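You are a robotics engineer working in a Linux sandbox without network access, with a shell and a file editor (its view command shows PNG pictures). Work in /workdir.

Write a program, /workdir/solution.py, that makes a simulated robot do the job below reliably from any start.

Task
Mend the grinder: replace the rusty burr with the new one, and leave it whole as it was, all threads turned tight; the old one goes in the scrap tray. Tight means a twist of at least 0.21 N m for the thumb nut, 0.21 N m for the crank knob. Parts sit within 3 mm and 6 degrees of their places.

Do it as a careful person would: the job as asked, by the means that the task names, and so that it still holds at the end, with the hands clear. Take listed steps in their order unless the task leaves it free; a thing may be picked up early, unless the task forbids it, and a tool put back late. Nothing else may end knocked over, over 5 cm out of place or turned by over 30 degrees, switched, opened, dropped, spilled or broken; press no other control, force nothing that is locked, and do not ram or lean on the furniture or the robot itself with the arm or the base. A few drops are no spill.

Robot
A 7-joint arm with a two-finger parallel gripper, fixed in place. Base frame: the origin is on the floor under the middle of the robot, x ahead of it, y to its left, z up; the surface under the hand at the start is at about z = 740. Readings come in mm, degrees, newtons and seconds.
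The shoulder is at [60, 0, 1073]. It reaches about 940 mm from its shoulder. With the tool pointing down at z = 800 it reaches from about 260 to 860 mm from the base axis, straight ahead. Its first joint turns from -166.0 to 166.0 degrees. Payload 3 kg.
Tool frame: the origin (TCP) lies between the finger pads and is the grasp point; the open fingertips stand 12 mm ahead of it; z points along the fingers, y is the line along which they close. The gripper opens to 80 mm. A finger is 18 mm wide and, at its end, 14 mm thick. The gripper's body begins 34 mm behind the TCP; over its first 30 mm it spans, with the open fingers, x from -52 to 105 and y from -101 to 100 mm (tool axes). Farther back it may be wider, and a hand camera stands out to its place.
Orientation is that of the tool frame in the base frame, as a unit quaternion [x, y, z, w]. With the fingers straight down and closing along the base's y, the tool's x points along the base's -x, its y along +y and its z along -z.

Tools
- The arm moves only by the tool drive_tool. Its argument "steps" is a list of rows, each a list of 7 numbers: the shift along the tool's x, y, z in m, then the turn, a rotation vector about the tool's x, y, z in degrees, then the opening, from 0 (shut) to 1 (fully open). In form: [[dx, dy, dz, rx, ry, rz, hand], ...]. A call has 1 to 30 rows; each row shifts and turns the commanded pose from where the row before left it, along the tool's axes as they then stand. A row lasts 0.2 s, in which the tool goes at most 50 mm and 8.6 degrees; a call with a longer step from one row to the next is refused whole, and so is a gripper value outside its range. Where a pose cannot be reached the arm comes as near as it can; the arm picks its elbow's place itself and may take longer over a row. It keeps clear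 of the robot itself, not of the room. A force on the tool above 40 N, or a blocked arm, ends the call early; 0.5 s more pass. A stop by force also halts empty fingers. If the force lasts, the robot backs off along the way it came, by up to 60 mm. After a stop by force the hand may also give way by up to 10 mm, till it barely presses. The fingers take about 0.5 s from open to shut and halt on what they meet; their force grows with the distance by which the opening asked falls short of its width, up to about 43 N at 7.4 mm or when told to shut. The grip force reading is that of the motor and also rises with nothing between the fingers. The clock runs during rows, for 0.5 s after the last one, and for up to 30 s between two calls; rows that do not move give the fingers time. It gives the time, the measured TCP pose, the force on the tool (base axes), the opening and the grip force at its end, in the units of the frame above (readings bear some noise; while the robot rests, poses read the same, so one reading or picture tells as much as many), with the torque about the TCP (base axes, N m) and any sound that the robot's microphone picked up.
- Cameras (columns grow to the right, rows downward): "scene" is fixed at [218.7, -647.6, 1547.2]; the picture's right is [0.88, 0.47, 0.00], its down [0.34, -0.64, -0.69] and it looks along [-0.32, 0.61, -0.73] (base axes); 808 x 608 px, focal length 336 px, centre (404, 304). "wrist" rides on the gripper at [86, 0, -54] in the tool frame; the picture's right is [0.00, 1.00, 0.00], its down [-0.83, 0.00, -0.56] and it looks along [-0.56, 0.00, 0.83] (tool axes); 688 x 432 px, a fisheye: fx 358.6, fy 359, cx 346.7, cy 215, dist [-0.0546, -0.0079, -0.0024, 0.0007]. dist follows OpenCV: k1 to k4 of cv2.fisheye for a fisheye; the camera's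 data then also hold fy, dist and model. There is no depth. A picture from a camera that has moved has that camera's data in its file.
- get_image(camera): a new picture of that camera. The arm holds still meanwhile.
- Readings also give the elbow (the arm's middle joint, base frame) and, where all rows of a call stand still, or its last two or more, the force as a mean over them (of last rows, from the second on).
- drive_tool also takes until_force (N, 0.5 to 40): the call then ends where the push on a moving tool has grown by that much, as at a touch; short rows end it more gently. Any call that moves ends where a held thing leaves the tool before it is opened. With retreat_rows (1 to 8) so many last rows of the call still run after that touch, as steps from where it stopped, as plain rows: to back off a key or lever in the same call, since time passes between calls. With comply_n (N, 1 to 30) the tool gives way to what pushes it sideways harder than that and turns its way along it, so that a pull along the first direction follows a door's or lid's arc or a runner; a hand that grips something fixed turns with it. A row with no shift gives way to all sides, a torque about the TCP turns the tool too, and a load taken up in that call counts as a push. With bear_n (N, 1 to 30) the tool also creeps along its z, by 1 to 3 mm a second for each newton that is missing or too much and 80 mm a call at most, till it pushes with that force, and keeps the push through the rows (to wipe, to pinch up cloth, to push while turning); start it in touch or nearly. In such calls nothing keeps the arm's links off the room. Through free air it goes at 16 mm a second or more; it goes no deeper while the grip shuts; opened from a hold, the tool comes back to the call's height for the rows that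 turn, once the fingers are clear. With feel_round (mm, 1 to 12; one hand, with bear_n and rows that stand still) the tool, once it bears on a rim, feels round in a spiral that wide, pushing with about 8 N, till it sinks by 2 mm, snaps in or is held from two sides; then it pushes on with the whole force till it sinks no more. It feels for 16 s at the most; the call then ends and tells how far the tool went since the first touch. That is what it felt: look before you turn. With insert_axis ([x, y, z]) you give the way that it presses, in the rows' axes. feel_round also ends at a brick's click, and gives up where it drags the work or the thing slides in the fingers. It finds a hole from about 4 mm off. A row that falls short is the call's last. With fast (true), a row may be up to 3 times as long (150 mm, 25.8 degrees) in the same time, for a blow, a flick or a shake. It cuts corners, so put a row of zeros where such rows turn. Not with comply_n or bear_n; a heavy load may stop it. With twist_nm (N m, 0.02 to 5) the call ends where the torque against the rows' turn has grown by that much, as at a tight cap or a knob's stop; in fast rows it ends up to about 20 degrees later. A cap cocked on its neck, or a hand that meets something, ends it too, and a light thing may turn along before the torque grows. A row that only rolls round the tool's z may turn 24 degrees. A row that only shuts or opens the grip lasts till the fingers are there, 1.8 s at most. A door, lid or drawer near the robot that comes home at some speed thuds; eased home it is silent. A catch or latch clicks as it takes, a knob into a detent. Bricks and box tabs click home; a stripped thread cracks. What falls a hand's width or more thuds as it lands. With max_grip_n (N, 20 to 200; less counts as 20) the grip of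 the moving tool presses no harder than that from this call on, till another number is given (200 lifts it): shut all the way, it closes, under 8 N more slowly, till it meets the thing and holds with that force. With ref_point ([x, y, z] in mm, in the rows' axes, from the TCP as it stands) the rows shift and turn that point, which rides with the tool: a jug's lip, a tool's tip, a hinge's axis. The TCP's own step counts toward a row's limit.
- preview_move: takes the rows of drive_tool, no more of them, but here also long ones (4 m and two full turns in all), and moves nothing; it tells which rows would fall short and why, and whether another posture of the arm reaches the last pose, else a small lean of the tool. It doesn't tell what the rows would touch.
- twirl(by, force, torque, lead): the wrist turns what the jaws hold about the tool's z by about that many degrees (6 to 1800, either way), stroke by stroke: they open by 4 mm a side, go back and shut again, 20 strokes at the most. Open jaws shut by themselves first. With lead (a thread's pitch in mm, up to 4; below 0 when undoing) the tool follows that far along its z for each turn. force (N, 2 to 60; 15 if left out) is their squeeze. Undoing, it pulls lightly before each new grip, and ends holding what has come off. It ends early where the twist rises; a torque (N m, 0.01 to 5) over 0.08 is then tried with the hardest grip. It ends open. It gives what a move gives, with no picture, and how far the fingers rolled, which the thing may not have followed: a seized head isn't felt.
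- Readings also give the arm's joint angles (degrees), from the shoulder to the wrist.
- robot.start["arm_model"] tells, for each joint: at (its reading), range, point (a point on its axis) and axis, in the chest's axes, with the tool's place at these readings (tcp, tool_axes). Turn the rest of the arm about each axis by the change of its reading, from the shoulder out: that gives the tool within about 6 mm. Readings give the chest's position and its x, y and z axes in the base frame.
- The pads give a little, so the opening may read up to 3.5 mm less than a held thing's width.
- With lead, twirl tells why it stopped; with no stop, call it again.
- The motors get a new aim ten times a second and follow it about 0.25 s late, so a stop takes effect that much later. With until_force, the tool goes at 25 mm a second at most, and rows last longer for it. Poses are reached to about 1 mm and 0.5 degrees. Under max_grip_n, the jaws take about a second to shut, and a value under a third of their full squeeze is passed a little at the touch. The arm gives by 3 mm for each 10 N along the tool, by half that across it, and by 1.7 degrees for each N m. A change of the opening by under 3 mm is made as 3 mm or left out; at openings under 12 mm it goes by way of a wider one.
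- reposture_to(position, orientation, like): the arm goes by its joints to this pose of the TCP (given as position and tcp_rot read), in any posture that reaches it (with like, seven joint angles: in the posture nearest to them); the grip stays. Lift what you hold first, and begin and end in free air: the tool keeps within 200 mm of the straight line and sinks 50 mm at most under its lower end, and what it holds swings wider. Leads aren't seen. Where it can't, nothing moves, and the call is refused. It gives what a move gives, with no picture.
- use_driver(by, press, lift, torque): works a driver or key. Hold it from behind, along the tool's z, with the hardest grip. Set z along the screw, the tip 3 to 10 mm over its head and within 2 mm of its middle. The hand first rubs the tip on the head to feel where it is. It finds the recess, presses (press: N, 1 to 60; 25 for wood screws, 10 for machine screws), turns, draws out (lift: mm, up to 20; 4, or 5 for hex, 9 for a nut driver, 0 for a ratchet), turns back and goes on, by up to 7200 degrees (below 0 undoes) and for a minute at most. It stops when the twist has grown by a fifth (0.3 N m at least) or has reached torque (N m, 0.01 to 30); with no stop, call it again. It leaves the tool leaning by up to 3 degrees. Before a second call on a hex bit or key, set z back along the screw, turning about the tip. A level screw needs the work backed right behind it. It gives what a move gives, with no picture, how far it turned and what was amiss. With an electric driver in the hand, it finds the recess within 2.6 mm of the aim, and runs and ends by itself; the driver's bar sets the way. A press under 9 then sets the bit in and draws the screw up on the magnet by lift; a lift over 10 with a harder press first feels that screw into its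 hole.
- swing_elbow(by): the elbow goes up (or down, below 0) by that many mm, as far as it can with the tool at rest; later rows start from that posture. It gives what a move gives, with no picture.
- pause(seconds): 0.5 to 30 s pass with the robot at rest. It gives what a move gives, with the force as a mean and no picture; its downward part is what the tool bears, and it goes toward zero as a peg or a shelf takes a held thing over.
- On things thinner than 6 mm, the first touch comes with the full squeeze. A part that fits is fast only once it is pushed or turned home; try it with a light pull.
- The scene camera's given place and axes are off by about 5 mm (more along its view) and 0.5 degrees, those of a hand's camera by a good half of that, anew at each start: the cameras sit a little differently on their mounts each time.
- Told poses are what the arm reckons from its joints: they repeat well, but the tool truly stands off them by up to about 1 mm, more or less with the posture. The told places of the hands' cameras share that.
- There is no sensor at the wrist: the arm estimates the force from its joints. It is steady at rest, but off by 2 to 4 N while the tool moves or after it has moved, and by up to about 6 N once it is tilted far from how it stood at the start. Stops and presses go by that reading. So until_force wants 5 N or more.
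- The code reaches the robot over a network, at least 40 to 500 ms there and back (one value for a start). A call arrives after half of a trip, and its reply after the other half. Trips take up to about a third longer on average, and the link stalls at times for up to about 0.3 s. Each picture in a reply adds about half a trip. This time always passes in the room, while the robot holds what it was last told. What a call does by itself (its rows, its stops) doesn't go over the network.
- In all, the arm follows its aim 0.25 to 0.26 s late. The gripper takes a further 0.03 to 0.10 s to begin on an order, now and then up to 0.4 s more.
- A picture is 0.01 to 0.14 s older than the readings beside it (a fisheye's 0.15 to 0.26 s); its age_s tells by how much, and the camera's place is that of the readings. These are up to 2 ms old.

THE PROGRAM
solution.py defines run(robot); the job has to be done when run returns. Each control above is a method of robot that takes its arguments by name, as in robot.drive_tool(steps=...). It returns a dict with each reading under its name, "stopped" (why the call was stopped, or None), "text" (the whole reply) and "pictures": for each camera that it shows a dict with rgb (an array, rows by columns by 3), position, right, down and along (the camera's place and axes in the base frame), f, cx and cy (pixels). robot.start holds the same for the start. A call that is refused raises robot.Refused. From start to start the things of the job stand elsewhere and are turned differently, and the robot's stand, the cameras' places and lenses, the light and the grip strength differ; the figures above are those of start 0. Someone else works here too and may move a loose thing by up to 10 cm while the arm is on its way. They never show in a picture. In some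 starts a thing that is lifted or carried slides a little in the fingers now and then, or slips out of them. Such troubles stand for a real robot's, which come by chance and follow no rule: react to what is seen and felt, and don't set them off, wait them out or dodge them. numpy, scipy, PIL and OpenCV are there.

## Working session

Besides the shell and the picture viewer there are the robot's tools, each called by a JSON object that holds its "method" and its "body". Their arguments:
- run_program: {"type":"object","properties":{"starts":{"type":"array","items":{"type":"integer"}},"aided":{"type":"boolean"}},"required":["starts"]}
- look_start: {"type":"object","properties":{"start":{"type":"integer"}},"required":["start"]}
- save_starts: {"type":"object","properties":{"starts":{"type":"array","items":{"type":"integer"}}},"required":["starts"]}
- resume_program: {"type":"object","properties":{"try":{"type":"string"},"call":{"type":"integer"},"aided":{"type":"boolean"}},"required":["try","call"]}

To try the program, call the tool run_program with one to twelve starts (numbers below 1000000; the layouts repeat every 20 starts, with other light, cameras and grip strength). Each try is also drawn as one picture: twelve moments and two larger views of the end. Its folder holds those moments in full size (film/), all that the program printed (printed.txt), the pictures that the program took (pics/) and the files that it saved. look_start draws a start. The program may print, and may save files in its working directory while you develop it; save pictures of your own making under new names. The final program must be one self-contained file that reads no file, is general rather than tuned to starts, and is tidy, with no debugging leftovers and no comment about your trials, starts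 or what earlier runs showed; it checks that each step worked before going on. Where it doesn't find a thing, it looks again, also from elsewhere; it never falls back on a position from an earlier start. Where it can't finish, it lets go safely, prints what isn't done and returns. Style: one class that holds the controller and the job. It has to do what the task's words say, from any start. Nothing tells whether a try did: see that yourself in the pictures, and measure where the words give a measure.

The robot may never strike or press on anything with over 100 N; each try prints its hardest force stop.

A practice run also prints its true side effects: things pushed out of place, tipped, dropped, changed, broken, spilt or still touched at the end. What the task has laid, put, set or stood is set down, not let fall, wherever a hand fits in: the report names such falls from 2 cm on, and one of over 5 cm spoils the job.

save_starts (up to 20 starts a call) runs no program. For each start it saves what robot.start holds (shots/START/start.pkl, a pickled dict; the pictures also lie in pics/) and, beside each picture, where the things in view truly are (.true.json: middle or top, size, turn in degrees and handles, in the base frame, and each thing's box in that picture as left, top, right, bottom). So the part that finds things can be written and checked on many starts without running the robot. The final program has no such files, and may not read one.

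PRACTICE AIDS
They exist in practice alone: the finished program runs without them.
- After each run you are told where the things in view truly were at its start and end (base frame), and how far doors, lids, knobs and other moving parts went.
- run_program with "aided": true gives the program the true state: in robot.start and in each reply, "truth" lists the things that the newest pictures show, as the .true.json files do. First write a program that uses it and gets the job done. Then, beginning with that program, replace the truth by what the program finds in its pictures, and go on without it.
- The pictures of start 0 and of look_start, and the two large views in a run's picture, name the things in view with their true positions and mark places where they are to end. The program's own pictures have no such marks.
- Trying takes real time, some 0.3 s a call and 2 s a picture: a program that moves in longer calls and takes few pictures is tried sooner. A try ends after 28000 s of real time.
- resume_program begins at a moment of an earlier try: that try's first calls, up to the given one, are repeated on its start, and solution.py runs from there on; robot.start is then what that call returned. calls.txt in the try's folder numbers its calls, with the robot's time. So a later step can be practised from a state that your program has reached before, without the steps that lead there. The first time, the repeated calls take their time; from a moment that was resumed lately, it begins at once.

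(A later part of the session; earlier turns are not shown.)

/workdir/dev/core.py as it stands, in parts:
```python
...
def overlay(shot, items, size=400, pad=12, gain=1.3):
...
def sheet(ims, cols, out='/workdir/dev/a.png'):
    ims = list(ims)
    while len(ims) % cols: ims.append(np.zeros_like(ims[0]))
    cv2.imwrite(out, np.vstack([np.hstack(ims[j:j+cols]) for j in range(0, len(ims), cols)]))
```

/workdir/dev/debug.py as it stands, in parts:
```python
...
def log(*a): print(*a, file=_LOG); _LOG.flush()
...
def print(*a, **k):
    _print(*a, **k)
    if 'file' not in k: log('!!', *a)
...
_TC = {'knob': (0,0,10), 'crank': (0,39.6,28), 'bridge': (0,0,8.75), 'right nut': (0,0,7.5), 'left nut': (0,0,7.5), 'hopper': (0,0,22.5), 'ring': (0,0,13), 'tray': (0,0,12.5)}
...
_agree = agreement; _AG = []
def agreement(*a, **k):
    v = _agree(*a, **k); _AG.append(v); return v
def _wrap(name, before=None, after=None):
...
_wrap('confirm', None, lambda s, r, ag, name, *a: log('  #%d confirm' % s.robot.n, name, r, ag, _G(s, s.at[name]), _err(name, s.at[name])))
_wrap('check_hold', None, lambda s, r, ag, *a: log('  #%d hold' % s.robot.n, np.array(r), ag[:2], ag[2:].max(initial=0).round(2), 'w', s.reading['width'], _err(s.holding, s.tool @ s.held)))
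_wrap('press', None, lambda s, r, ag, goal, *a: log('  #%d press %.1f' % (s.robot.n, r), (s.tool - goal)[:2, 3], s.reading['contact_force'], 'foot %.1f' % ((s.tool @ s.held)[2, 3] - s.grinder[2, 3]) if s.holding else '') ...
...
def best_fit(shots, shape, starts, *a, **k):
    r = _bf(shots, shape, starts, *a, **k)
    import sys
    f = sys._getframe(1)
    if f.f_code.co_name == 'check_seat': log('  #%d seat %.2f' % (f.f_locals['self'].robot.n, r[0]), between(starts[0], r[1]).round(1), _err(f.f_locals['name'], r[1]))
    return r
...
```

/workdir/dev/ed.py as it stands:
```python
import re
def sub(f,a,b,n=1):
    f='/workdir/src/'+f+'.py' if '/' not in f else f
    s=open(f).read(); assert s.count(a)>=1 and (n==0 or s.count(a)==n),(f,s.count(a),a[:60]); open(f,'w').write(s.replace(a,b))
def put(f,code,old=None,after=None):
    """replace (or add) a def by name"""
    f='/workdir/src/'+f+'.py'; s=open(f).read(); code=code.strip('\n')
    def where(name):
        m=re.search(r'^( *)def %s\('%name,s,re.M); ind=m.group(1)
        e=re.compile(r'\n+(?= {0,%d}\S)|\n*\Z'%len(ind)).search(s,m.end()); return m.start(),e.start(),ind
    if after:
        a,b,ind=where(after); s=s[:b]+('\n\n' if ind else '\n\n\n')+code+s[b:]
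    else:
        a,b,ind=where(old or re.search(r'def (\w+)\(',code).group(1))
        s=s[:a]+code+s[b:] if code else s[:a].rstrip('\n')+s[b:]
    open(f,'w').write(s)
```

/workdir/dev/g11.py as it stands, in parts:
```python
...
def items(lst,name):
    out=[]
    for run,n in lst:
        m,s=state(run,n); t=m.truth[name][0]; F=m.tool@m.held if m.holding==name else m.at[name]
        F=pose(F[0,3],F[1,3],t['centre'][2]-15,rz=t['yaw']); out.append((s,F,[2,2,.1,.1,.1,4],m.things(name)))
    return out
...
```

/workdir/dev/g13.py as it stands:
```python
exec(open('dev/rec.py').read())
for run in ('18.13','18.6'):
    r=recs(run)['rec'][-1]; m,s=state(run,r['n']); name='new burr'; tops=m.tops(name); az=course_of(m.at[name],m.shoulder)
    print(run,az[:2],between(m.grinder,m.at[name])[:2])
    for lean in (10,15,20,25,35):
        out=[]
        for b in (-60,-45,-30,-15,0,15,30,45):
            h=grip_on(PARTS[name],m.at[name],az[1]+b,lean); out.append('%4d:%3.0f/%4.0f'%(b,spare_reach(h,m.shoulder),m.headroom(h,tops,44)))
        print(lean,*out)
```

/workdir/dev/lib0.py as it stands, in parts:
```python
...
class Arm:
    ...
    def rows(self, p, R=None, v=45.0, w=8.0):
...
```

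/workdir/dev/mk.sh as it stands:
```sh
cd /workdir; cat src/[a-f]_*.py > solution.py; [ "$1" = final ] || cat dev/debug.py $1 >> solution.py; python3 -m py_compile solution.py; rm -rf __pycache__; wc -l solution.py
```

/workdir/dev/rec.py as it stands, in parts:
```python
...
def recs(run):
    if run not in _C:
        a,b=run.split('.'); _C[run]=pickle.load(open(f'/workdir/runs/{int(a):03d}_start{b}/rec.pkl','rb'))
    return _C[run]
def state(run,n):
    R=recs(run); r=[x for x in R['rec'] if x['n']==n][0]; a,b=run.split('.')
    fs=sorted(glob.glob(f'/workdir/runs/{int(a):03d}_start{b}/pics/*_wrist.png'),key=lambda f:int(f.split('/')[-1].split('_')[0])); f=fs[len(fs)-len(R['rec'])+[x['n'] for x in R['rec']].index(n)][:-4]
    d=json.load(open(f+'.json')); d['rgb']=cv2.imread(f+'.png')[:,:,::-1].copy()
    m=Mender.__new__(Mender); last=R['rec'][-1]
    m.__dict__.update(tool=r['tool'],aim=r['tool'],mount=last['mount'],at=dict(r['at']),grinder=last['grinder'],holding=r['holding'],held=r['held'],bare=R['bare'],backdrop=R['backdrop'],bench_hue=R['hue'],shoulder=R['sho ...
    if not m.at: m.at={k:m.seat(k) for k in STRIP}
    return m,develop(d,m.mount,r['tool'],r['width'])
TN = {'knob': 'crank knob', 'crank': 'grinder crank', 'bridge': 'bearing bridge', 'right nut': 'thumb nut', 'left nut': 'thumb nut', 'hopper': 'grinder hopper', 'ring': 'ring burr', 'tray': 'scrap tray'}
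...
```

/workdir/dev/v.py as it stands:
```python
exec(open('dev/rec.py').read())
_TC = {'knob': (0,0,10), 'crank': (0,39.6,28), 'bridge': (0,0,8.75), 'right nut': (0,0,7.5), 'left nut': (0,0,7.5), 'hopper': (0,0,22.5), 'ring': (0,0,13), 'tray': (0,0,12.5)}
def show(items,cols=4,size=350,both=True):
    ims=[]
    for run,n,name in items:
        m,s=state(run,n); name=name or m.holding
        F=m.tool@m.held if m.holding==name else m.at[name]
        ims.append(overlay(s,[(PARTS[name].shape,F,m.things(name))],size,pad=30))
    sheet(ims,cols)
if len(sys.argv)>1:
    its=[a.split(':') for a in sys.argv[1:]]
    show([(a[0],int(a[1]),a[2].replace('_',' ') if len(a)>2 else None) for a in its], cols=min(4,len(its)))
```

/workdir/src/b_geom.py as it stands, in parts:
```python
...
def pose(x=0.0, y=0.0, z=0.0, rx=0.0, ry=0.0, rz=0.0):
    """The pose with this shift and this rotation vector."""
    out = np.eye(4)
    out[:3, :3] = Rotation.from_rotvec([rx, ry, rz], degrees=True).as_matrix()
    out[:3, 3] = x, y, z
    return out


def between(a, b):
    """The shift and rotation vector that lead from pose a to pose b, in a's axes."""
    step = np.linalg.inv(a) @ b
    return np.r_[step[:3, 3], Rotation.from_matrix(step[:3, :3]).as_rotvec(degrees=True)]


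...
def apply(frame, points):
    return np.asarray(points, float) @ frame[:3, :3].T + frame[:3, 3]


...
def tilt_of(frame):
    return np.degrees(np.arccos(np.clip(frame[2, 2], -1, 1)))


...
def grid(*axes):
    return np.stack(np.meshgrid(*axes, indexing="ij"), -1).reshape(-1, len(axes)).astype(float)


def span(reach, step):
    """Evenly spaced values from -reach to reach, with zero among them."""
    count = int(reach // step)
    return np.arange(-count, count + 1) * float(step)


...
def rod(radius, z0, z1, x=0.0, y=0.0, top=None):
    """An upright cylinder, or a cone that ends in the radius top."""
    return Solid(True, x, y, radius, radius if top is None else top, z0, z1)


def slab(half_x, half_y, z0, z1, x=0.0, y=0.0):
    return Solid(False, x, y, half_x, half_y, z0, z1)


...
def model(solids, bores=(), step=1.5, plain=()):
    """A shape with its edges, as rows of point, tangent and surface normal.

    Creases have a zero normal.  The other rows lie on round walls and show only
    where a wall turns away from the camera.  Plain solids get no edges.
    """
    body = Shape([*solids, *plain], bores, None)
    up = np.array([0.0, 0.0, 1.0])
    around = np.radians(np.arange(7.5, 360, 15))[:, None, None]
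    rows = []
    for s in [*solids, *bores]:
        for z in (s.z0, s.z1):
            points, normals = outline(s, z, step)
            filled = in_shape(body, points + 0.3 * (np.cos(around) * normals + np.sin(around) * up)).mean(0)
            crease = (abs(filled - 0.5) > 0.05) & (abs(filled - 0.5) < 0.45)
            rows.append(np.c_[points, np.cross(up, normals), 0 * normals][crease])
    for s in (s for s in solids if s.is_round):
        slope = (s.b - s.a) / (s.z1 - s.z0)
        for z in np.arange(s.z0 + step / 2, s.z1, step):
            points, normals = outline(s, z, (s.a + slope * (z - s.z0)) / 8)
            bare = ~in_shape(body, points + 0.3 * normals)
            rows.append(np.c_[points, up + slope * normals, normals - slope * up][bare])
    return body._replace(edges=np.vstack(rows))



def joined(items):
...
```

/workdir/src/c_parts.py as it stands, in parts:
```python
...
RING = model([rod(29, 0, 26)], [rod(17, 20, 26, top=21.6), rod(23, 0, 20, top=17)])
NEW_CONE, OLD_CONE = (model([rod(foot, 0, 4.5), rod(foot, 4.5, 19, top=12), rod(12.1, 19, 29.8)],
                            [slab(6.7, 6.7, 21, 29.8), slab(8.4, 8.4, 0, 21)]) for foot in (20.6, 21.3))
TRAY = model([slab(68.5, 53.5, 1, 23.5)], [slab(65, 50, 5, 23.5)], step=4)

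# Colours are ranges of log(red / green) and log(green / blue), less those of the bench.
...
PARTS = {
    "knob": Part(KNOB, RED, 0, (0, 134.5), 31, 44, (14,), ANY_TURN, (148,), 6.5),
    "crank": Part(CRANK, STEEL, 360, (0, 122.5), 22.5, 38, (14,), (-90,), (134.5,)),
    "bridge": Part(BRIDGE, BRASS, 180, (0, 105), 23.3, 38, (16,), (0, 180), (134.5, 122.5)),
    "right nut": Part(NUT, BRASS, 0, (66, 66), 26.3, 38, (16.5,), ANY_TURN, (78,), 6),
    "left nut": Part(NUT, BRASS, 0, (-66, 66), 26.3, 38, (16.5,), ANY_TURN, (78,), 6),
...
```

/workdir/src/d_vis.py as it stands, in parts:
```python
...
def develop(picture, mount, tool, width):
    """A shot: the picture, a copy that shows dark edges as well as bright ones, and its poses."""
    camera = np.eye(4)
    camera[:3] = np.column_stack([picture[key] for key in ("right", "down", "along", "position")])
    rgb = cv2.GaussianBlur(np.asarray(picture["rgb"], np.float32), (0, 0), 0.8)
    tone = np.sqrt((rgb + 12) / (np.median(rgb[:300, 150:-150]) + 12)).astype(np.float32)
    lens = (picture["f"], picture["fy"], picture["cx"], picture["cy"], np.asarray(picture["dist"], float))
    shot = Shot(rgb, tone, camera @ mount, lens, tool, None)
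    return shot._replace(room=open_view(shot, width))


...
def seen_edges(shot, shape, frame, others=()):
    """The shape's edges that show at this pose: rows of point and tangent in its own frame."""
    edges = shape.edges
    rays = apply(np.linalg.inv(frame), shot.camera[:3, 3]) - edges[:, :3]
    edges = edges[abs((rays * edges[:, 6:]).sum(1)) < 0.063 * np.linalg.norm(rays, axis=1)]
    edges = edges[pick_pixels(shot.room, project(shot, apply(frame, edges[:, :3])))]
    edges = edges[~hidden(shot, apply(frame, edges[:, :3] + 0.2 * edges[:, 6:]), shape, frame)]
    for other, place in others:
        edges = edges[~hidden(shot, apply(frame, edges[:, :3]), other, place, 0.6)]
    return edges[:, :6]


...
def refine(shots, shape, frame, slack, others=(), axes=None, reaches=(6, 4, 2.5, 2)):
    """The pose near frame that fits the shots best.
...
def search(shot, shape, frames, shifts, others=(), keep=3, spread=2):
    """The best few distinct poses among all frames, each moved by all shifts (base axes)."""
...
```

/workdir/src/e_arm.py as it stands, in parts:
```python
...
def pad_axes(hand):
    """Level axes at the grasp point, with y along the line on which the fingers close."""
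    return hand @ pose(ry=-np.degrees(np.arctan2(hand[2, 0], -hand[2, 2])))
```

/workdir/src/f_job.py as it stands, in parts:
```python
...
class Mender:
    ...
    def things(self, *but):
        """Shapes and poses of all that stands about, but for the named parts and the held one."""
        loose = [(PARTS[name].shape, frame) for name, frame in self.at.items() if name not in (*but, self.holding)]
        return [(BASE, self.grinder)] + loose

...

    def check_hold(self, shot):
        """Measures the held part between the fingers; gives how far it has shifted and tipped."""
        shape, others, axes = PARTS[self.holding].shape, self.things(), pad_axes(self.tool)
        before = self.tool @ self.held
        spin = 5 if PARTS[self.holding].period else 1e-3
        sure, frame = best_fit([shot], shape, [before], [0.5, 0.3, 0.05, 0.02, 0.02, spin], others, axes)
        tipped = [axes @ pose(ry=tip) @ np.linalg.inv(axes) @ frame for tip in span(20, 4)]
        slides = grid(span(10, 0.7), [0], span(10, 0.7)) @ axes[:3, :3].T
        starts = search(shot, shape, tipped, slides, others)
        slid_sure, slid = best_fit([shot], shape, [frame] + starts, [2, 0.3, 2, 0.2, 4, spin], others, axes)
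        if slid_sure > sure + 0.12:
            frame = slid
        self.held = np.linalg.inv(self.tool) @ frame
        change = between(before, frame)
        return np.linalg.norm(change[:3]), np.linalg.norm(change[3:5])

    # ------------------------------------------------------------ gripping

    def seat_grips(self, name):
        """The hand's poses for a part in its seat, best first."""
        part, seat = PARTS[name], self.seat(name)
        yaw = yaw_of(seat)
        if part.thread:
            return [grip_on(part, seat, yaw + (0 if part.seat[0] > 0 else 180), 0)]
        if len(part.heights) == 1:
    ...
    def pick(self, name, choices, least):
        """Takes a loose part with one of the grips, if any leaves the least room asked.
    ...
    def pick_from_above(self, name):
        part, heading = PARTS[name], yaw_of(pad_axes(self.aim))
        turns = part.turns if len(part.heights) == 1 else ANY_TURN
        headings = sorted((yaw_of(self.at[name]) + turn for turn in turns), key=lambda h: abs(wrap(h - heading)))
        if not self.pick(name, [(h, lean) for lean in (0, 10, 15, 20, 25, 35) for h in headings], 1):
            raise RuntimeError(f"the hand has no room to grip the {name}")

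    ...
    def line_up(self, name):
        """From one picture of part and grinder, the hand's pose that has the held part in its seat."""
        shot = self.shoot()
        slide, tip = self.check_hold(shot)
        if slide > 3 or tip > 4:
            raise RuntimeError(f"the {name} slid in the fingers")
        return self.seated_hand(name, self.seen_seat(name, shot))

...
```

```bash
cd /workdir && cat > /tmp/e.py <<'E'
exec(open('dev/ed.py').read())
sub('f_job','''        if not self.pick(name, [(h, lean) for lean in (0, 10, 15, 20, 25, 35) for h in headings], 1):''','''        leans = (0, 10, 15, 20, -15, -20, 27, -27, 35)
        if not self.pick(name, [(h, lean) for lean in leans for h in headings], 1):''')
E
python3 /tmp/e.py
sed -i 's/for lean in (10,15,20,25,35)/for lean in (-15,-20,-27)/; s/az\[1\]+b,lean/az[1]+b+180,lean/' dev/g13.py; python3 dev/g13.py
cat > dev/g14.py <<'E'
exec(open('dev/rec.py').read())
import collections
def retone(s,gain,blur):
    t=np.sqrt((s.rgb+12)/(np.median(s.rgb[:300,150:-150])+12)).astype(np.float32); g=t.mean(2,keepdims=True); c=t-g
    if blur: c=cv2.GaussianBlur(c,(0,0),blur)
    return s._replace(tone=(g+gain*c).astype(np.float32))
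V=[(1,0),(2,0),(2,0.8),(3,0.8)]
res=collections.defaultdict(list); rng=np.random.default_rng(0)
for run in ('18.0','18.7','18.5','18.2','18.6','18.13'):
    for r in recs(run)['rec'][10:60]:
        if not r['at']: continue
        name=r['holding'] or min(r['at'],key=lambda k:np.linalg.norm((r['at'][k]-r['tool'])[:2,3]))
        m,s=state(run,r['n']); F=m.tool@m.held if m.holding else m.at[name]
        if not m.holding and (np.linalg.norm((F-m.grinder)[:2,3])<80 or m.tool[2,3]>860): continue
        sh=PARTS[name].shape; o=m.things(name); out=[]; a=rng.uniform(0,6.28); Ff=pose(60*np.cos(a),60*np.sin(a))@F
        for v in V:
            t=retone(s,*v); out.append([best_fit([t],sh,[G],[1,1,.1,.01,.01,3],o)[0] for G in (F,Ff)])
        res[name.replace('left ','').replace('right ',''),bool(m.holding)].append(out)
for k in sorted(res):
    a=np.array(res[k]); print('%-22s'%str(k),len(a),'min',a[:,:,0].min(0),'mean',a[:,:,0].mean(0),'false max',a[:,:,1].max(0),'mean',a[:,:,1].mean(0))
E
time python3 dev/g14.py
```

```text
18.13 [836.84  78.2 ] [ 30.42 141.25]
-15  -60:-19/  13  -45: -9/  25  -30: -2/  12  -15:  3/   4    0:  5/ -68   15:  3/  -1   30: -2/  -1   45: -9/  28
-20  -60:-14/  10  -45: -1/  18  -30:  9/   1  -15: 15/ -53    0: 17/ -90   15: 15/ -23   30:  9/ -23   45: -1/  21
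-27  -60: -8/   5  -45:  8/   1  -30: 20/ -17  -15: 28/ -69    0: 31/-105   15: 28/ -38   30: 20/ -45   45:  8/   6
18.6 [829.48  38.05] [ 42.34 138.14]
-15  -60:-12/  20  -45: -2/  22  -30:  6/   4  -15: 10/ -79    0: 12/ -79   15: 10/ -19   30:  6/ -12   45: -2/  13
-20  -60: -6/  20  -45:  6/   3  -30: 16/  -7  -15: 22/-100    0: 24/ -90   15: 22/ -30   30: 16/ -23   45:  6/  10
-27  -60: -1/   5  -45: 16/ -13  -30: 28/ -23  -15: 36/-115    0: 38/-115   15: 36/ -45   30: 28/ -44   45: 16/   5
('bridge', False)      6 min [0.78 0.79 0.79 0.78] mean [0.8  0.8  0.81 0.8 ] false max [0.07 0.07 0.08 0.07] mean [0.03 0.04 0.04 0.04]
('bridge', True)       12 min [0.66 0.71 0.7  0.72] mean [0.74 0.76 0.76 0.77] false max [0.18 0.19 0.19 0.2 ] mean [0.09 0.09 0.09 0.09]
('crank', False)       6 min [0.67 0.67 0.67 0.67] mean [0.69 0.69 0.69 0.69] false max [0.2  0.23 0.22 0.3 ] mean [0.11 0.12 0.11 0.14]
('crank', True)        12 min [0.61 0.62 0.62 0.62] mean [0.65 0.66 0.66 0.66] false max [0.29 0.3  0.29 0.29] mean [0.1 0.1 0.1 0.1]
('hopper', False)      8 min [0.77 0.85 0.85 0.86] mean [0.82 0.88 0.88 0.89] false max [0.19 0.2  0.19 0.21] mean [0.08 0.09 0.09 0.09]
('hopper', True)       14 min [0.69 0.71 0.71 0.74] mean [0.75 0.78 0.77 0.79] false max [0.19 0.21 0.19 0.2 ] mean [0.11 0.11 0.1  0.11]
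('knob', False)        6 min [0.5  0.57 0.57 0.59] mean [0.62 0.7  0.7  0.71] false max [0.14 0.14 0.14 0.14] mean [0.05 0.05 0.05 0.06]
('knob', True)         12 min [0.3  0.32 0.31 0.39] mean [0.5  0.53 0.52 0.56] false max [0.17 0.15 0.13 0.14] mean [0.07 0.07 0.07 0.07]
('new burr', False)    22 min [0.49 0.49 0.49 0.5 ] mean [0.63 0.64 0.63 0.64] false max [0.19 0.19 0.2  0.19] mean [0.06 0.06 0.06 0.06]
('new burr', True)     21 min [0.49 0.5  0.5  0.5 ] mean [0.55 0.59 0.59 0.6 ] false max [0.19 0.18 0.17 0.18] mean [0.06 0.06 0.06 0.06]
('nut', False)         13 min [0.57 0.77 0.75 0.75] mean [0.72 0.81 0.81 0.81] false max [0.11 0.11 0.11 0.11] mean [0.04 0.04 0.04 0.04]
('nut', True)          24 min [0.45 0.35 0.36 0.37] mean [0.6  0.62 0.62 0.61] false max [0.28 0.21 0.21 0.24] mean [0.09 0.09 0.1  0.1 ]
('ring', False)        8 min [0.77 0.88 0.86 0.92] mean [0.87 0.93 0.93 0.95] false max [0.08 0.09 0.09 0.09] mean [0.04 0.05 0.05 0.05]
('ring', True)         14 min [0.29 0.3  0.29 0.3 ] mean [0.85 0.86 0.86 0.87] false max [0.13 0.13 0.13 0.13] mean [0.07 0.07 0.07 0.07]
('rusty burr', False)  6 min [0.79 0.8  0.79 0.8 ] mean [0.82 0.83 0.83 0.84] false max [0.06 0.06 0.06 0.06] mean [0.02 0.03 0.02 0.02]
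('rusty burr', True)   12 min [0.29 0.29 0.29 0.3 ] mean [0.67 0.69 0.69 0.7 ] false max [0.11 0.11 0.11 0.12] mean [0.06 0.06 0.06 0.06]
real	2m4.516s
user	2m2.596s
sys	0m1.957s
```

```bash
cd /workdir && for s in 0 2 5 6 7 13; do awk -v s=$s '/^==/{h=$0} / hold \[/{ l=$0; gsub(/\[|\]/," ",l); split(l,a," "); if (a[3]>1.3||a[4]>2) print s, substr(h,1,30), $0}' runs/018_start$s/log.txt; done | cut -c1-170; grep -B3 -A8 'slipped' runs/018_start6/log.txt | cut -c1-200 | head -14
```

```text
0 == take_off ('right nut',) #77   #112 hold [3.85 0.48] [0.53 0.69] 0.7 w 25.2 ERR [-2.9 -1.2 -0.9] yaw 14.9/-8.0 tilt 0.9/0
2 == take_off ('knob',) #20 t=45   #40 hold [2.95 4.22] [0.47 0.57] 0.6 w 30.6 ERR [1.6 1.2 1.3] yaw -145.8/-45.0 tilt 4.1/0
2 == take_off ('right nut',) #76   #109 hold [3.11 0.04] [0.45 0.65] 0.65 w 25.3 ERR [-1.3  0.3 -1.3] yaw 0.8/-21.0 tilt 0.3/0
2 == take_off ('left nut',) #117   #166 hold [1.84 0.12] [0.47 0.68] 0.68 w 26.8 ERR [ 1.1  0.1 -0.9] yaw 1.1/11.0 tilt 0.2/0
2 == take_off ('new burr',) #249   #273 hold [9.9  7.95] [0.49 0.59] 0.62 w 23.1 ERR [ 1.5  3.2 -7. ] yaw -45.9/-136.0 tilt 7.9/0
2 == take_off ('new burr',) #294   #306 hold [3.23 6.65] [0.53 0.53] 0.76 w 23.2 ERR [-0.7 -1.4  0.6] yaw 45.4/-135.0 tilt 6.6/0
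2 == take_off ('new burr',) #346   #372 hold [7.01 7.98] [0.51 0.54] 0.67 w 22.9 ERR [-1.3 -2.7 -5.1] yaw -43.6/-135.0 tilt 8.1/0
5 == take_off ('right nut',) #76   #109 hold [1.65 0.09] [0.57 0.72] 0.72 w 25.2 ERR [-0.2 -0.  -1. ] yaw -44.0/-66.0 tilt 0.1/0
5 == take_off ('ring',) #186 t=5   #196 hold [2.74 0.57] [0.42 0.9 ] 0.9 w 56.6 ERR [-0.8 -0.5  0.3] yaw -40.9/-43.0 tilt 0.6/1
5 == take_off ('new burr',) #291   #315 hold [ 7.18 14.04] [0.53 0.53] 0.66 w 23.0 ERR [-3.4 -1.2  1.1] yaw -90.3/0.0 tilt 14.0/0
5 == take_off ('new burr',) #325   #335 hold [ 7.7  14.79] [0.5  0.56] 0.65 w 23.0 ERR [-4.1 -0.8  1.3] yaw 2.5/-89.0 tilt 15.1/0
5 == recover ('new burr',) #335    #340 hold [ 7.42 14.02] [0.43 0.47] 0.58 w 23.0 ERR [-0.3  0.3  0.8] yaw 2.0/-89.0 tilt 14.1/15
6 == take_off ('knob',) #20 t=49   #40 hold [0.49 2.03] [0.47 0.64] 0.64 w 30.1 ERR [-0.2 -0.7  1.1] yaw -153.7/-48.0 tilt 2.0/0
6 == take_off ('right nut',) #76   #109 hold [1.96 0.22] [0.59 0.72] 0.72 w 25.4 ERR [-0.4 -0.1  0.1] yaw 1.0/-21.0 tilt 0.3/0
6 == take_off ('left nut',) #116   #160 hold [2.83 0.48] [0.54 0.66] 0.66 w 27.0 ERR [ 2.4 -0.7 -1. ] yaw 0.8/87.0 tilt 0.3/0
6 == take_off ('rusty burr',) #1   #205 hold [5.04 1.23] [0.29 0.79] 0.79 w 22.9 ERR [ 0.5 -0.6  0.1] yaw -40.2/-39.0 tilt 1.2/1
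7 == take_off ('right nut',) #76   #112 hold [2.69 0.26] [0.53 0.65] 0.65 w 25.2 ERR [ 0.9 -0.2 -0.3] yaw -137.3/-160.0 tilt 0.3/0
7 == take_off ('left nut',) #117   #159 hold [2.88 0.71] [0.48 0.68] 0.68 w 25.2 ERR [ 1.7 -0.6 -0.9] yaw 1.4/24.0 tilt 0.7/0
13 == take_off ('right nut',) #76   #109 hold [2.44 0.18] [0.41 0.7 ] 0.7 w 25.4 ERR [-0.1 -0.6 -0.4] yaw 45.9/23.0 tilt 0.3/0
  #160 hold [2.83 0.48] [0.54 0.66] 0.66 w 27.0 ERR [ 2.4 -0.7 -1. ] yaw 0.8/87.0 tilt 0.3/0
  #161 STOPPED stopped in row 10: the held thing left the tool; the commanded pose is now the measured one [1.9, 1.0, 0.9] 0.0 [505.8, 598.8, 872.1]
  #161 SOUND ['heard: thud']
!! Trouble: the left nut slipped out of the fingers.
== recover ('left nut',) #161 t=471 cpu=22
== hunt ('left nut',) #162 t=472 cpu=22
  spot left nut True [0.85 0.8 ] ERR [-0.1  0.   1. ] yaw -0.9/104.0 tilt 0.0/0
== take_off ('left nut',) #164 t=475 cpu=22
== take_off ('hopper',) #164 t=475 cpu=22
  #170 closed 55.7 38.5 [683.  40. 842.  20.  55.] [ 67.  40. -29. 110. 134.  34.  47.]
  #173 hold [0.32 0.  ] [0.73 0.73] 0.73 w 55.7 ERR [ 0.  -0.9 -0. ] yaw -45.1/-45.0 tilt 0.1/0
  #175 hold [0.28 0.  ] [0.8 0.8] 0.81 w 55.7 ERR [-0.4  0.   0.4] yaw -44.7/-45.0 tilt 0.3/0
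```

```bash
cd /workdir && cat > /tmp/e.py <<'E'
exec(open('dev/ed.py').read())
sub('d_vis','''    tone = np.sqrt((rgb + 12) / (np.median(rgb[:300, 150:-150]) + 12)).astype(np.float32)
''','''    tone = np.sqrt((rgb + 12) / (np.median(rgb[:300, 150:-150]) + 12)).astype(np.float32)
    grey = tone.mean(2, keepdims=True)
    tone = grey + 3 * cv2.GaussianBlur(tone - grey, (0, 0), 0.8)
''')
sub('d_vis','a copy that shows dark edges as well as bright ones, and its poses','a copy that brings out dark edges and those of colour, and its poses')
put('f_job','''
    def check_hold(self, shot):
        """Measures the held part between the fingers; gives how far it has tipped.

        It counts as having slid, or as having tipped too, only where that explains clearly more edges.
        """
        shape, others, axes = PARTS[self.holding].shape, self.things(), pad_axes(self.tool)
        before = self.tool @ self.held
        spin = 5 if PARTS[self.holding].period else 1e-3
        slides = grid(span(10, 0.7), [0], span(10, 0.7)) @ axes[:3, :3].T

        def explained(place):
            return agreement([shot], shape, place, others) * len(seen_edges(shot, shape, place, others))

        frame = refine([shot], shape, before, [0.5, 0.3, 0.05, 0.02, 0.02, spin], others, axes)
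        for most, gain in ((0, 1.12), (20, 1.25)):
            tipped = [axes @ pose(ry=tip) @ np.linalg.inv(axes) @ frame for tip in span(most, 4)]
            starts = [frame] + search(shot, shape, tipped, slides, others)
            slid = best_fit([shot], shape, starts, [2, 0.3, 2, 0.02, 0.02 + most / 5, spin], others, axes)[1]
            if explained(slid) > gain * explained(frame):
                frame = slid
        self.held = np.linalg.inv(self.tool) @ frame
        return np.linalg.norm(between(before, frame)[3:5])
''')
sub('f_job','''        slide, tip = self.check_hold(shot)
        if slide > 3 or tip > 4:
            raise RuntimeError(f"the {name} slid in the fingers")''','''        if self.check_hold(shot) > 4:
            raise RuntimeError(f"the {name} tipped in the fingers")''')
sub('/workdir/dev/debug.py',"_wrap('check_hold', None, lambda s, r, ag, *a: log('  #%d hold' % s.robot.n, np.array(r), ag[:2], ag[2:].max(initial=0).round(2),","_H = [None]\n_wrap('check_hold', lambda s, *a: _H.append(s.tool @ s.held), lambda s, r, ag, sh: log('  #%d hold' % s.robot.n, np.r_[(s.tool @ s.held - _H[-1])[:3, 3] @ pad_axes(s.tool)[:3, :3], r].round(1), '%.2f' % _agree([sh], PARTS[s.holding].shape, s.tool @ s.held, s.things()),")
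E
python3 /tmp/e.py
cat > dev/g15.py <<'E'
import sys; RUNS=sys.argv[1:]; sys.argv=sys.argv[:1]
exec(open('dev/v.py').read())
import collections
res=collections.defaultdict(list)
for run in RUNS:
    for r in recs(run)['rec']:
        name=r['holding']
        if not name or TN.get(name,name) not in r['truth']: continue
        m,s=state(run,r['n'])
        def err():
            F=m.tool@m.held; c=apply(F,_TC.get(name,(0,0,15))); t=min(r['truth'][TN.get(name,name)],key=lambda t:np.linalg.norm(c-t['centre']))
            return np.r_[(c-t['centre'])@pad_axes(m.tool)[:3,:3],tilt_of(F)-t['tilt']].round(1)
        e0=err(); m.check_hold(s); e=err(); res[name].append(e)
        if abs(e).max()>1.7 or abs(e0).max()>2.2: print(run,r['n'],name,e0,'->',e)
for k,v in res.items(): print(k,len(v),np.mean(v,0),np.std(v,0))
E
(python3 dev/g15.py 18.0 18.6 18.13 > /tmp/a.txt & python3 dev/g15.py 18.2 18.5 18.7; wait; cat /tmp/a.txt)
```

```text
18.2 54 crank [ 0.5 -0.5 -0.8 -1.8] -> [-0.6 -0.1 -0.8 -1.8]
18.2 111 right nut [-1.8  0.1  1.5  0.2] -> [-1.9  0.1  1.5  0.2]
18.2 230 new burr [-0.4  0.1  0.5  0.4] -> [-3.1 -0.1  5.4  7.6]
18.2 276 new burr [ 2.8 -0.4  7.5  7.9] -> [ 2.6 -0.4  7.5  7.9]
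18.2 278 new burr [ 2.1 -0.4  7.5 -7.9] -> [ 2.2 -0.1  7.5 -7.9]
18.2 306 new burr [-0.3  0.4  0.4  0.1] -> [-2.8 -0.1  6.3  7.6]
18.2 309 new burr [-1.9 -0.5 -0.9  6.6] -> [-2.  -0.3 -0.9  6.6]
18.2 311 new burr [-2.  -0.3 -1.  -6.8] -> [-2.3 -0.1 -1.  -6.8]
18.2 327 new burr [-0.3  0.1 -1.3  0.1] -> [-3.2  0.3  6.6  7.5]
18.2 372 new burr [-0.3  0.2 -0.2  0.2] -> [-2.9  0.1  3.8  8.5]
18.5 196 ring [-0.5 -0.1 -3.  -0.7] -> [-0.8 -0.4 -0.3 -0.7]
18.5 225 new burr [-0.5  0.8 -0.1  0.4] -> [-3.8  0.6 -1.4 13.6]
18.5 254 new burr [-1.3  0.6 -0.4  0.5] -> [-3.8  0.3 -1.9 14.5]
18.5 270 new burr [ 0.5 -0.7 -0.   0.2] -> [-3.  -0.3 -1.6 14.3]
18.5 299 new burr [-0.5  0.   0.9  0.6] -> [-3.6  0.3 -1.1 14.4]
18.5 315 new burr [-0.3  0.7  0.5  0.1] -> [-3.6  0.6 -1.1 14. ]
18.5 318 new burr [-3.7  0.7 -1.1 14. ] -> [-3.6  0.7 -1.1 14. ]
18.5 320 new burr [ -3.3   0.1   0.  -13.9] -> [ -3.4  -0.3   0.  -13.9]
18.5 335 new burr [-0.5  0.7 -0.1  0.3] -> [-4.2  0.1 -1.3 15. ]
18.5 338 new burr [-4.2  0.1 -1.4 15.1] -> [-4.1  0.1 -1.4 15.1]
18.5 340 new burr [ -3.9  -0.2   0.1 -14.8] -> [ -3.5  -0.3   0.1 -14.8]
18.5 354 new burr [-0.4  0.3 -0.4  0.2] -> [-4.   0.1 -1.2 15. ]
18.7 241 new burr [-1.2  0.5 -1.8 -0.8] -> [-3.7  0.6 -1.8  9.2]
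18.7 314 new burr [-0.2 -0.1 -0.4  0.3] -> [-1.   0.1 -8.7  5.9]
knob 6 [ 0.03  0.23 -0.73  0.02] [0.32 0.35 0.46 0.33]
crank 6 [ 0.15 -0.33 -0.67 -0.32] [0.63 0.27 0.44 0.79]
bridge 6 [-0.07 -0.03  0.18  0.1 ] [0.64 0.47 0.33 0.14]
right nut 6 [-0.95  0.08  0.93  0.25] [0.53 0.52 0.45 0.1 ]
left nut 6 [-0.9  -0.55  0.33  0.17] [0.47 0.31 0.66 0.12]
hopper 8 [-0.47 -0.09 -0.59  0.16] [0.27 0.36 0.46 0.11]
ring 8 [-0.48  0.1  -0.24  0.12] [0.47 0.35 0.58 0.32]
rusty burr 6 [-0.38 -0.17  0.05  0.12] [0.47 0.33 0.3  0.09]
new burr 48 [-1.37  0.02  0.14  3.11] [1.73 0.42 2.67 7.09]
18.0 38 knob [-0.2  0.3 -1.5 -0.7] -> [-1.8  0.3 -0.   1. ]
18.0 40 knob [ 0.1 -0.3 -0.7 -0.9] -> [-1.9 -0.2  0.8 -0.9]
18.0 112 right nut [ 0.   0.7 -1.3  0.4] -> [-2.6  0.5  0.5  0.4]
18.0 451 right nut [ 0.7 -0.4 -0.5 -1. ] -> [-3.5 -0.2  1.8  1.6]
18.0 723 right nut [-0.5  0.2 -1.1  0.2] -> [-1.8 -0.1 -0.2  0.2]
18.6 40 knob [-0.5  0.8 -1.3  0. ] -> [-1.8  0.5 -0.3  0. ]
18.6 160 left nut [-0.4 -0.5 -1.   0.2] -> [-2.  -0.7  0.8  0.2]
18.6 205 rusty burr [ 0.1  0.5 -5.1 -0.9] -> [-0.5  0.7  0.1 -0.9]
18.13 167 left nut [-0.1 -0.2 -0.2  0.1] -> [-1.8 -0.3  0.8  0.1]
knob 6 [-1.    0.3  -0.13  0.12] [0.95 0.31 0.63 0.56]
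crank 6 [0.33 0.05 0.13 0.08] [0.38 0.17 0.38 0.27]
bridge 6 [-0.32  0.3   0.28  0.1 ] [0.7  0.53 0.42 0.22]
right nut 24 [-0.56  0.33  0.06  0.26] [0.93 0.35 0.53 0.48]
left nut 7 [-0.73 -0.49  0.23  0.2 ] [1.09 0.27 0.65 0.11]
hopper 8 [-0.06 -0.11 -0.33  0.23] [0.39 0.48 0.2  0.13]
ring 8 [-0.24 -0.13 -0.07  0.16] [0.26 0.5  0.35 0.1 ]
rusty burr 6 [ 0.02  0.12  0.08 -0.07] [0.36 0.58 0.49 0.38]
new burr 2 [-0.25 -0.3   0.25  0.2 ] [0.35 0.2  0.45 0.1 ]
```

```bash
cd /workdir && cat > dev/g16.py <<'E'
import sys; A=sys.argv[1:]; sys.argv=sys.argv[:1]
exec(open('dev/v.py').read())
ims=[]
for a in A:
    run,n=a.split(':'); m,s=state(run,int(n)); sh=PARTS[m.holding].shape
    for k in range(2):
        F=m.tool@m.held; ims.append(overlay(s,[(sh,F,m.things())],350,pad=25)); print(a,round(agreement([s],sh,F,m.things()),2),len(seen_edges(s,sh,F,m.things())),end=' ')
        m.check_hold(s)
    print()
sheet(ims,4)
E
python3 dev/g16.py 18.2:306 18.5:315 18.0:451 18.0:112 18.0:38 18.7:314
```

```text
18.2:306 0.52 172 18.2:306 0.67 293 
18.5:315 0.58 181 18.5:315 0.67 284 
18.0:451 0.53 64 18.0:451 0.71 68 
18.0:112 0.54 64 18.0:112 0.71 67 
18.0:38 0.46 59 18.0:38 0.67 61 
18.7:314 0.6 172 18.7:314 0.7 244 
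```

View /workdir/dev/a.png

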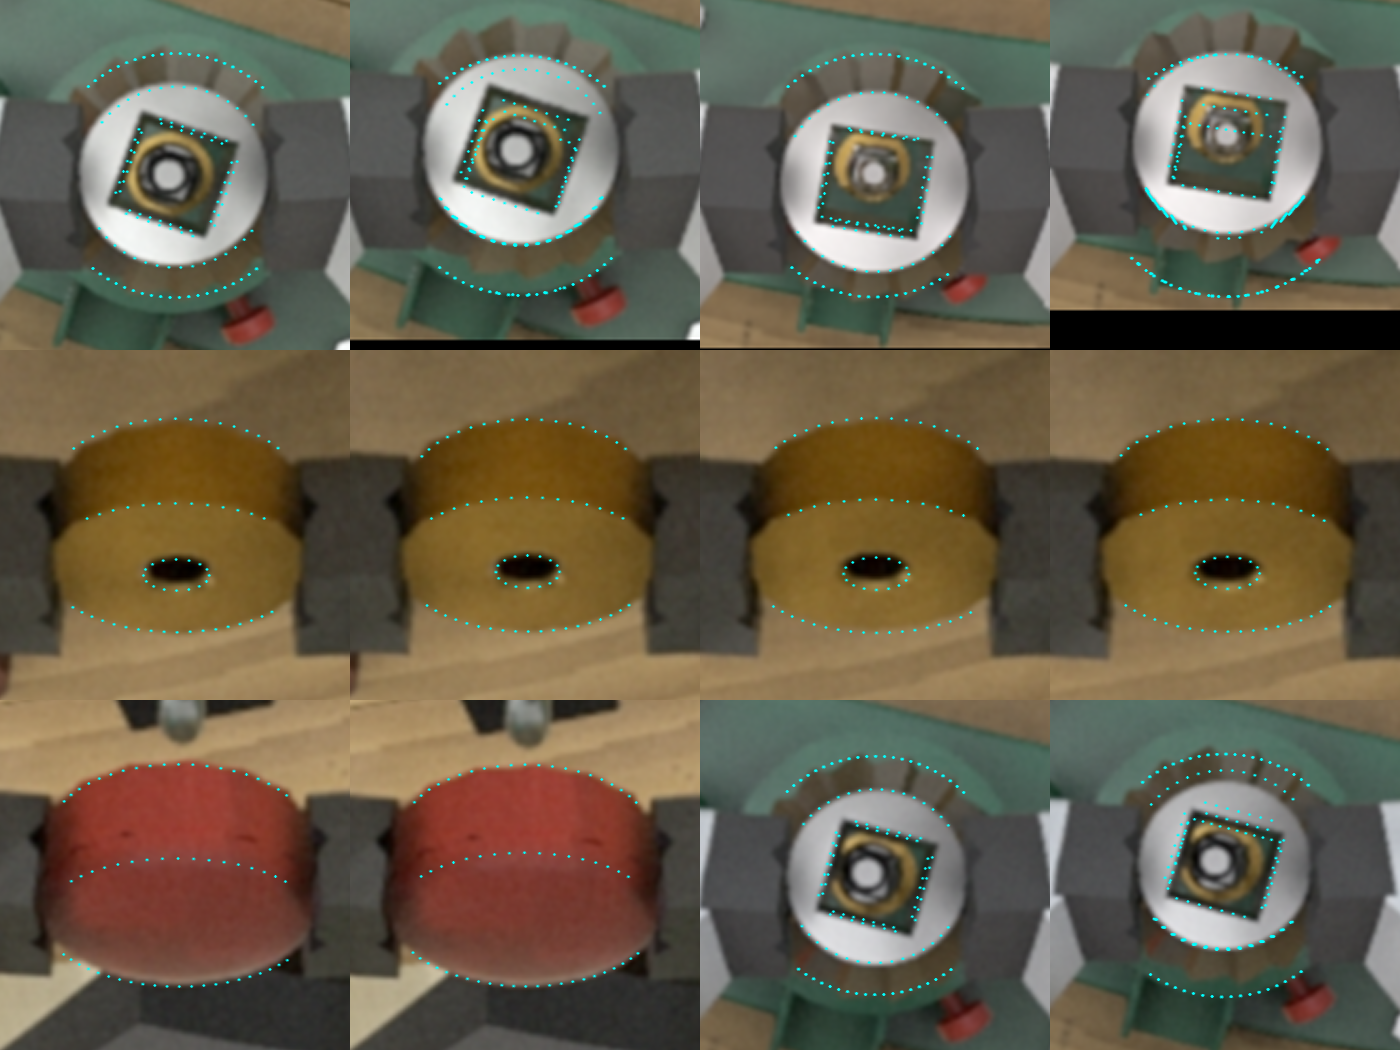

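```bash
cd /workdir && cat > /tmp/e.py <<'E'
exec(open('dev/ed.py').read())
sub('d_vis','''    edges = edges[abs((rays * edges[:, 6:]).sum(1)) < 0.063 * np.linalg.norm(rays, axis=1)]
''','''    rays /= np.linalg.norm(rays, axis=1, keepdims=True)
    edges = edges[(abs((rays * edges[:, 6:]).sum(1)) < 0.063) & (abs((rays * edges[:, 3:6]).sum(1)) < 0.9)]
''')
sub('b_geom','''            rows.append(np.c_[points, up + slope * normals, normals - slope * up][bare])
    return body._replace(edges=np.vstack(rows))


''','''            rows.append(np.c_[points, np.c_[up + slope * normals, normals - slope * up] / np.hypot(1, slope)][bare])
    return body._replace(edges=np.vstack(rows))

''')
sub('c_parts','''NEW_CONE, OLD_CONE = (model([rod(foot, 0, 4.5), rod(foot, 4.5, 19, top=12), rod(12.1, 19, 29.8)],
                            [slab(6.7, 6.7, 21, 29.8), slab(8.4, 8.4, 0, 21)]) for foot in (20.6, 21.3))
''','''NEW_CONE, OLD_CONE = (model([rod(foot, 0, 4.5), rod(foot, 4.5, 19, top=12), rod(12.1, 19, 29.8)],
                            [slab(6.7, 6.7, square, 29.8), slab(8.4, 8.4, 0, square)])
                      for foot, square in ((20.6, 28.5), (21.3, 21)))
''')
put('f_job','''
    def check_hold(self, shot):
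        """Measures the held part between the fingers; gives how far it has tipped.

        It counts as having slid far, or as having tipped too, only where that fits clearly better.
        """
        shape, others, axes = PARTS[self.holding].shape, self.things(), pad_axes(self.tool)
        before = self.tool @ self.held
        spin = 5 if PARTS[self.holding].period else 1e-3
        sag = 1.0 if tilt_of(self.tool) > 140 else 0.05
        sure, frame = best_fit([shot], shape, [before], [0.1, 0.3, sag, 0.02, 0.02, spin], others, axes)
        for aside, tip, gain in ((0, 0, 0.12), (10, 20, 0.22)):
            tipped = [axes @ pose(ry=angle) @ np.linalg.inv(axes) @ before for angle in span(tip, 4)]
            starts = search(shot, shape, tipped, grid(span(aside, 0.7), [0], span(12, 0.5)) @ axes[:3, :3].T, others)
            fit = best_fit([shot], shape, starts, [0.1 + aside / 5, 0.3, 2, 0.02, 0.02 + tip / 5, spin], others, axes)
            if fit[0] > sure + gain:
                sure, frame = fit
        self.held = np.linalg.inv(self.tool) @ frame
        return np.linalg.norm(between(before, frame)[3:5])
''')
E
python3 /tmp/e.py; (python3 dev/g15.py 18.0 18.6 18.13 > /tmp/a.txt & python3 dev/g15.py 18.2 18.5 18.7; wait; cat /tmp/a.txt); sh dev/mk.sh
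```

```text
18.2 54 crank [ 0.5 -0.5 -0.8 -1.8] -> [ 0.5 -0.1 -0.7 -1.8]
18.2 111 right nut [-1.8  0.1  1.5  0.2] -> [-1.9  0.1  1.5  0.2]
18.2 276 new burr [ 2.8 -0.4  7.5  7.9] -> [-0.6 -0.5 -0.3  0.8]
18.2 278 new burr [ 2.1 -0.4  7.5 -7.9] -> [ 0.3 -0.1 -0.2 -0.3]
18.2 309 new burr [-1.9 -0.5 -0.9  6.6] -> [-0.4 -0.4 -0.7  0.2]
18.2 311 new burr [-2.  -0.3 -1.  -6.8] -> [-0.7 -0.1 -0.9 -0.7]
18.5 196 ring [-0.5 -0.1 -3.  -0.7] -> [-0.8 -0.4 -0.3 -0.7]
18.5 318 new burr [-3.7  0.7 -1.1 14. ] -> [-3.6  0.7 -1.1 14. ]
18.5 320 new burr [ -3.3   0.1   0.  -13.9] -> [ -3.3  -0.3   0.  -13.9]
18.5 338 new burr [-4.2  0.1 -1.4 15.1] -> [-4.2 -0.  -1.4 15.1]
18.5 340 new burr [ -3.9  -0.2   0.1 -14.8] -> [-0.4 -0.3 -0.8 -1.3]
18.7 241 new burr [-1.2  0.5 -1.8 -0.8] -> [-1.1  0.7 -1.8 -0.8]
knob 6 [-0.23  0.22 -0.48  0.02] [0.33 0.41 0.37 0.33]
crank 6 [ 0.48 -0.32 -0.77 -0.32] [0.54 0.25 0.57 0.79]
bridge 6 [ 0.18 -0.03  0.02  0.1 ] [0.53 0.47 0.32 0.14]
right nut 6 [0.1  0.12 0.15 0.25] [1.08 0.56 0.91 0.1 ]
left nut 6 [-0.65 -0.53  0.18  0.17] [0.44 0.3  0.55 0.12]
hopper 8 [-0.49 -0.1  -0.59  0.16] [0.28 0.37 0.46 0.11]
ring 8 [-0.49  0.1  -0.22  0.12] [0.46 0.35 0.56 0.32]
rusty burr 6 [-0.4  -0.17  0.05  0.12] [0.46 0.33 0.3  0.09]
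new burr 48 [-0.58  0.02 -0.34  0.39] [0.92 0.43 0.61 3.6 ]
18.6 205 rusty burr [ 0.1  0.5 -5.1 -0.9] -> [-0.2  0.7  0.6 -0.9]
knob 6 [-0.3   0.3  -0.6   0.07] [0.43 0.32 0.51 0.38]
crank 6 [0.33 0.05 0.2  0.08] [0.41 0.21 0.25 0.27]
bridge 6 [ 0.23  0.32 -0.05  0.1 ] [0.67 0.5  0.49 0.22]
right nut 24 [-0.15  0.34 -0.2   0.15] [0.46 0.34 0.48 0.46]
left nut 7 [ 0.2 -0.4 -0.4  0.2] [0.45 0.24 0.16 0.11]
hopper 8 [-0.06 -0.11 -0.2   0.23] [0.45 0.51 0.27 0.13]
ring 8 [-0.24 -0.13 -0.07  0.16] [0.24 0.52 0.35 0.1 ]
rusty burr 6 [ 0.02  0.13  0.17 -0.07] [0.23 0.59 0.52 0.38]
new burr 2 [-0.25 -0.3   0.25  0.2 ] [0.45 0.2  0.45 0.1 ]
1250 solution.py
```

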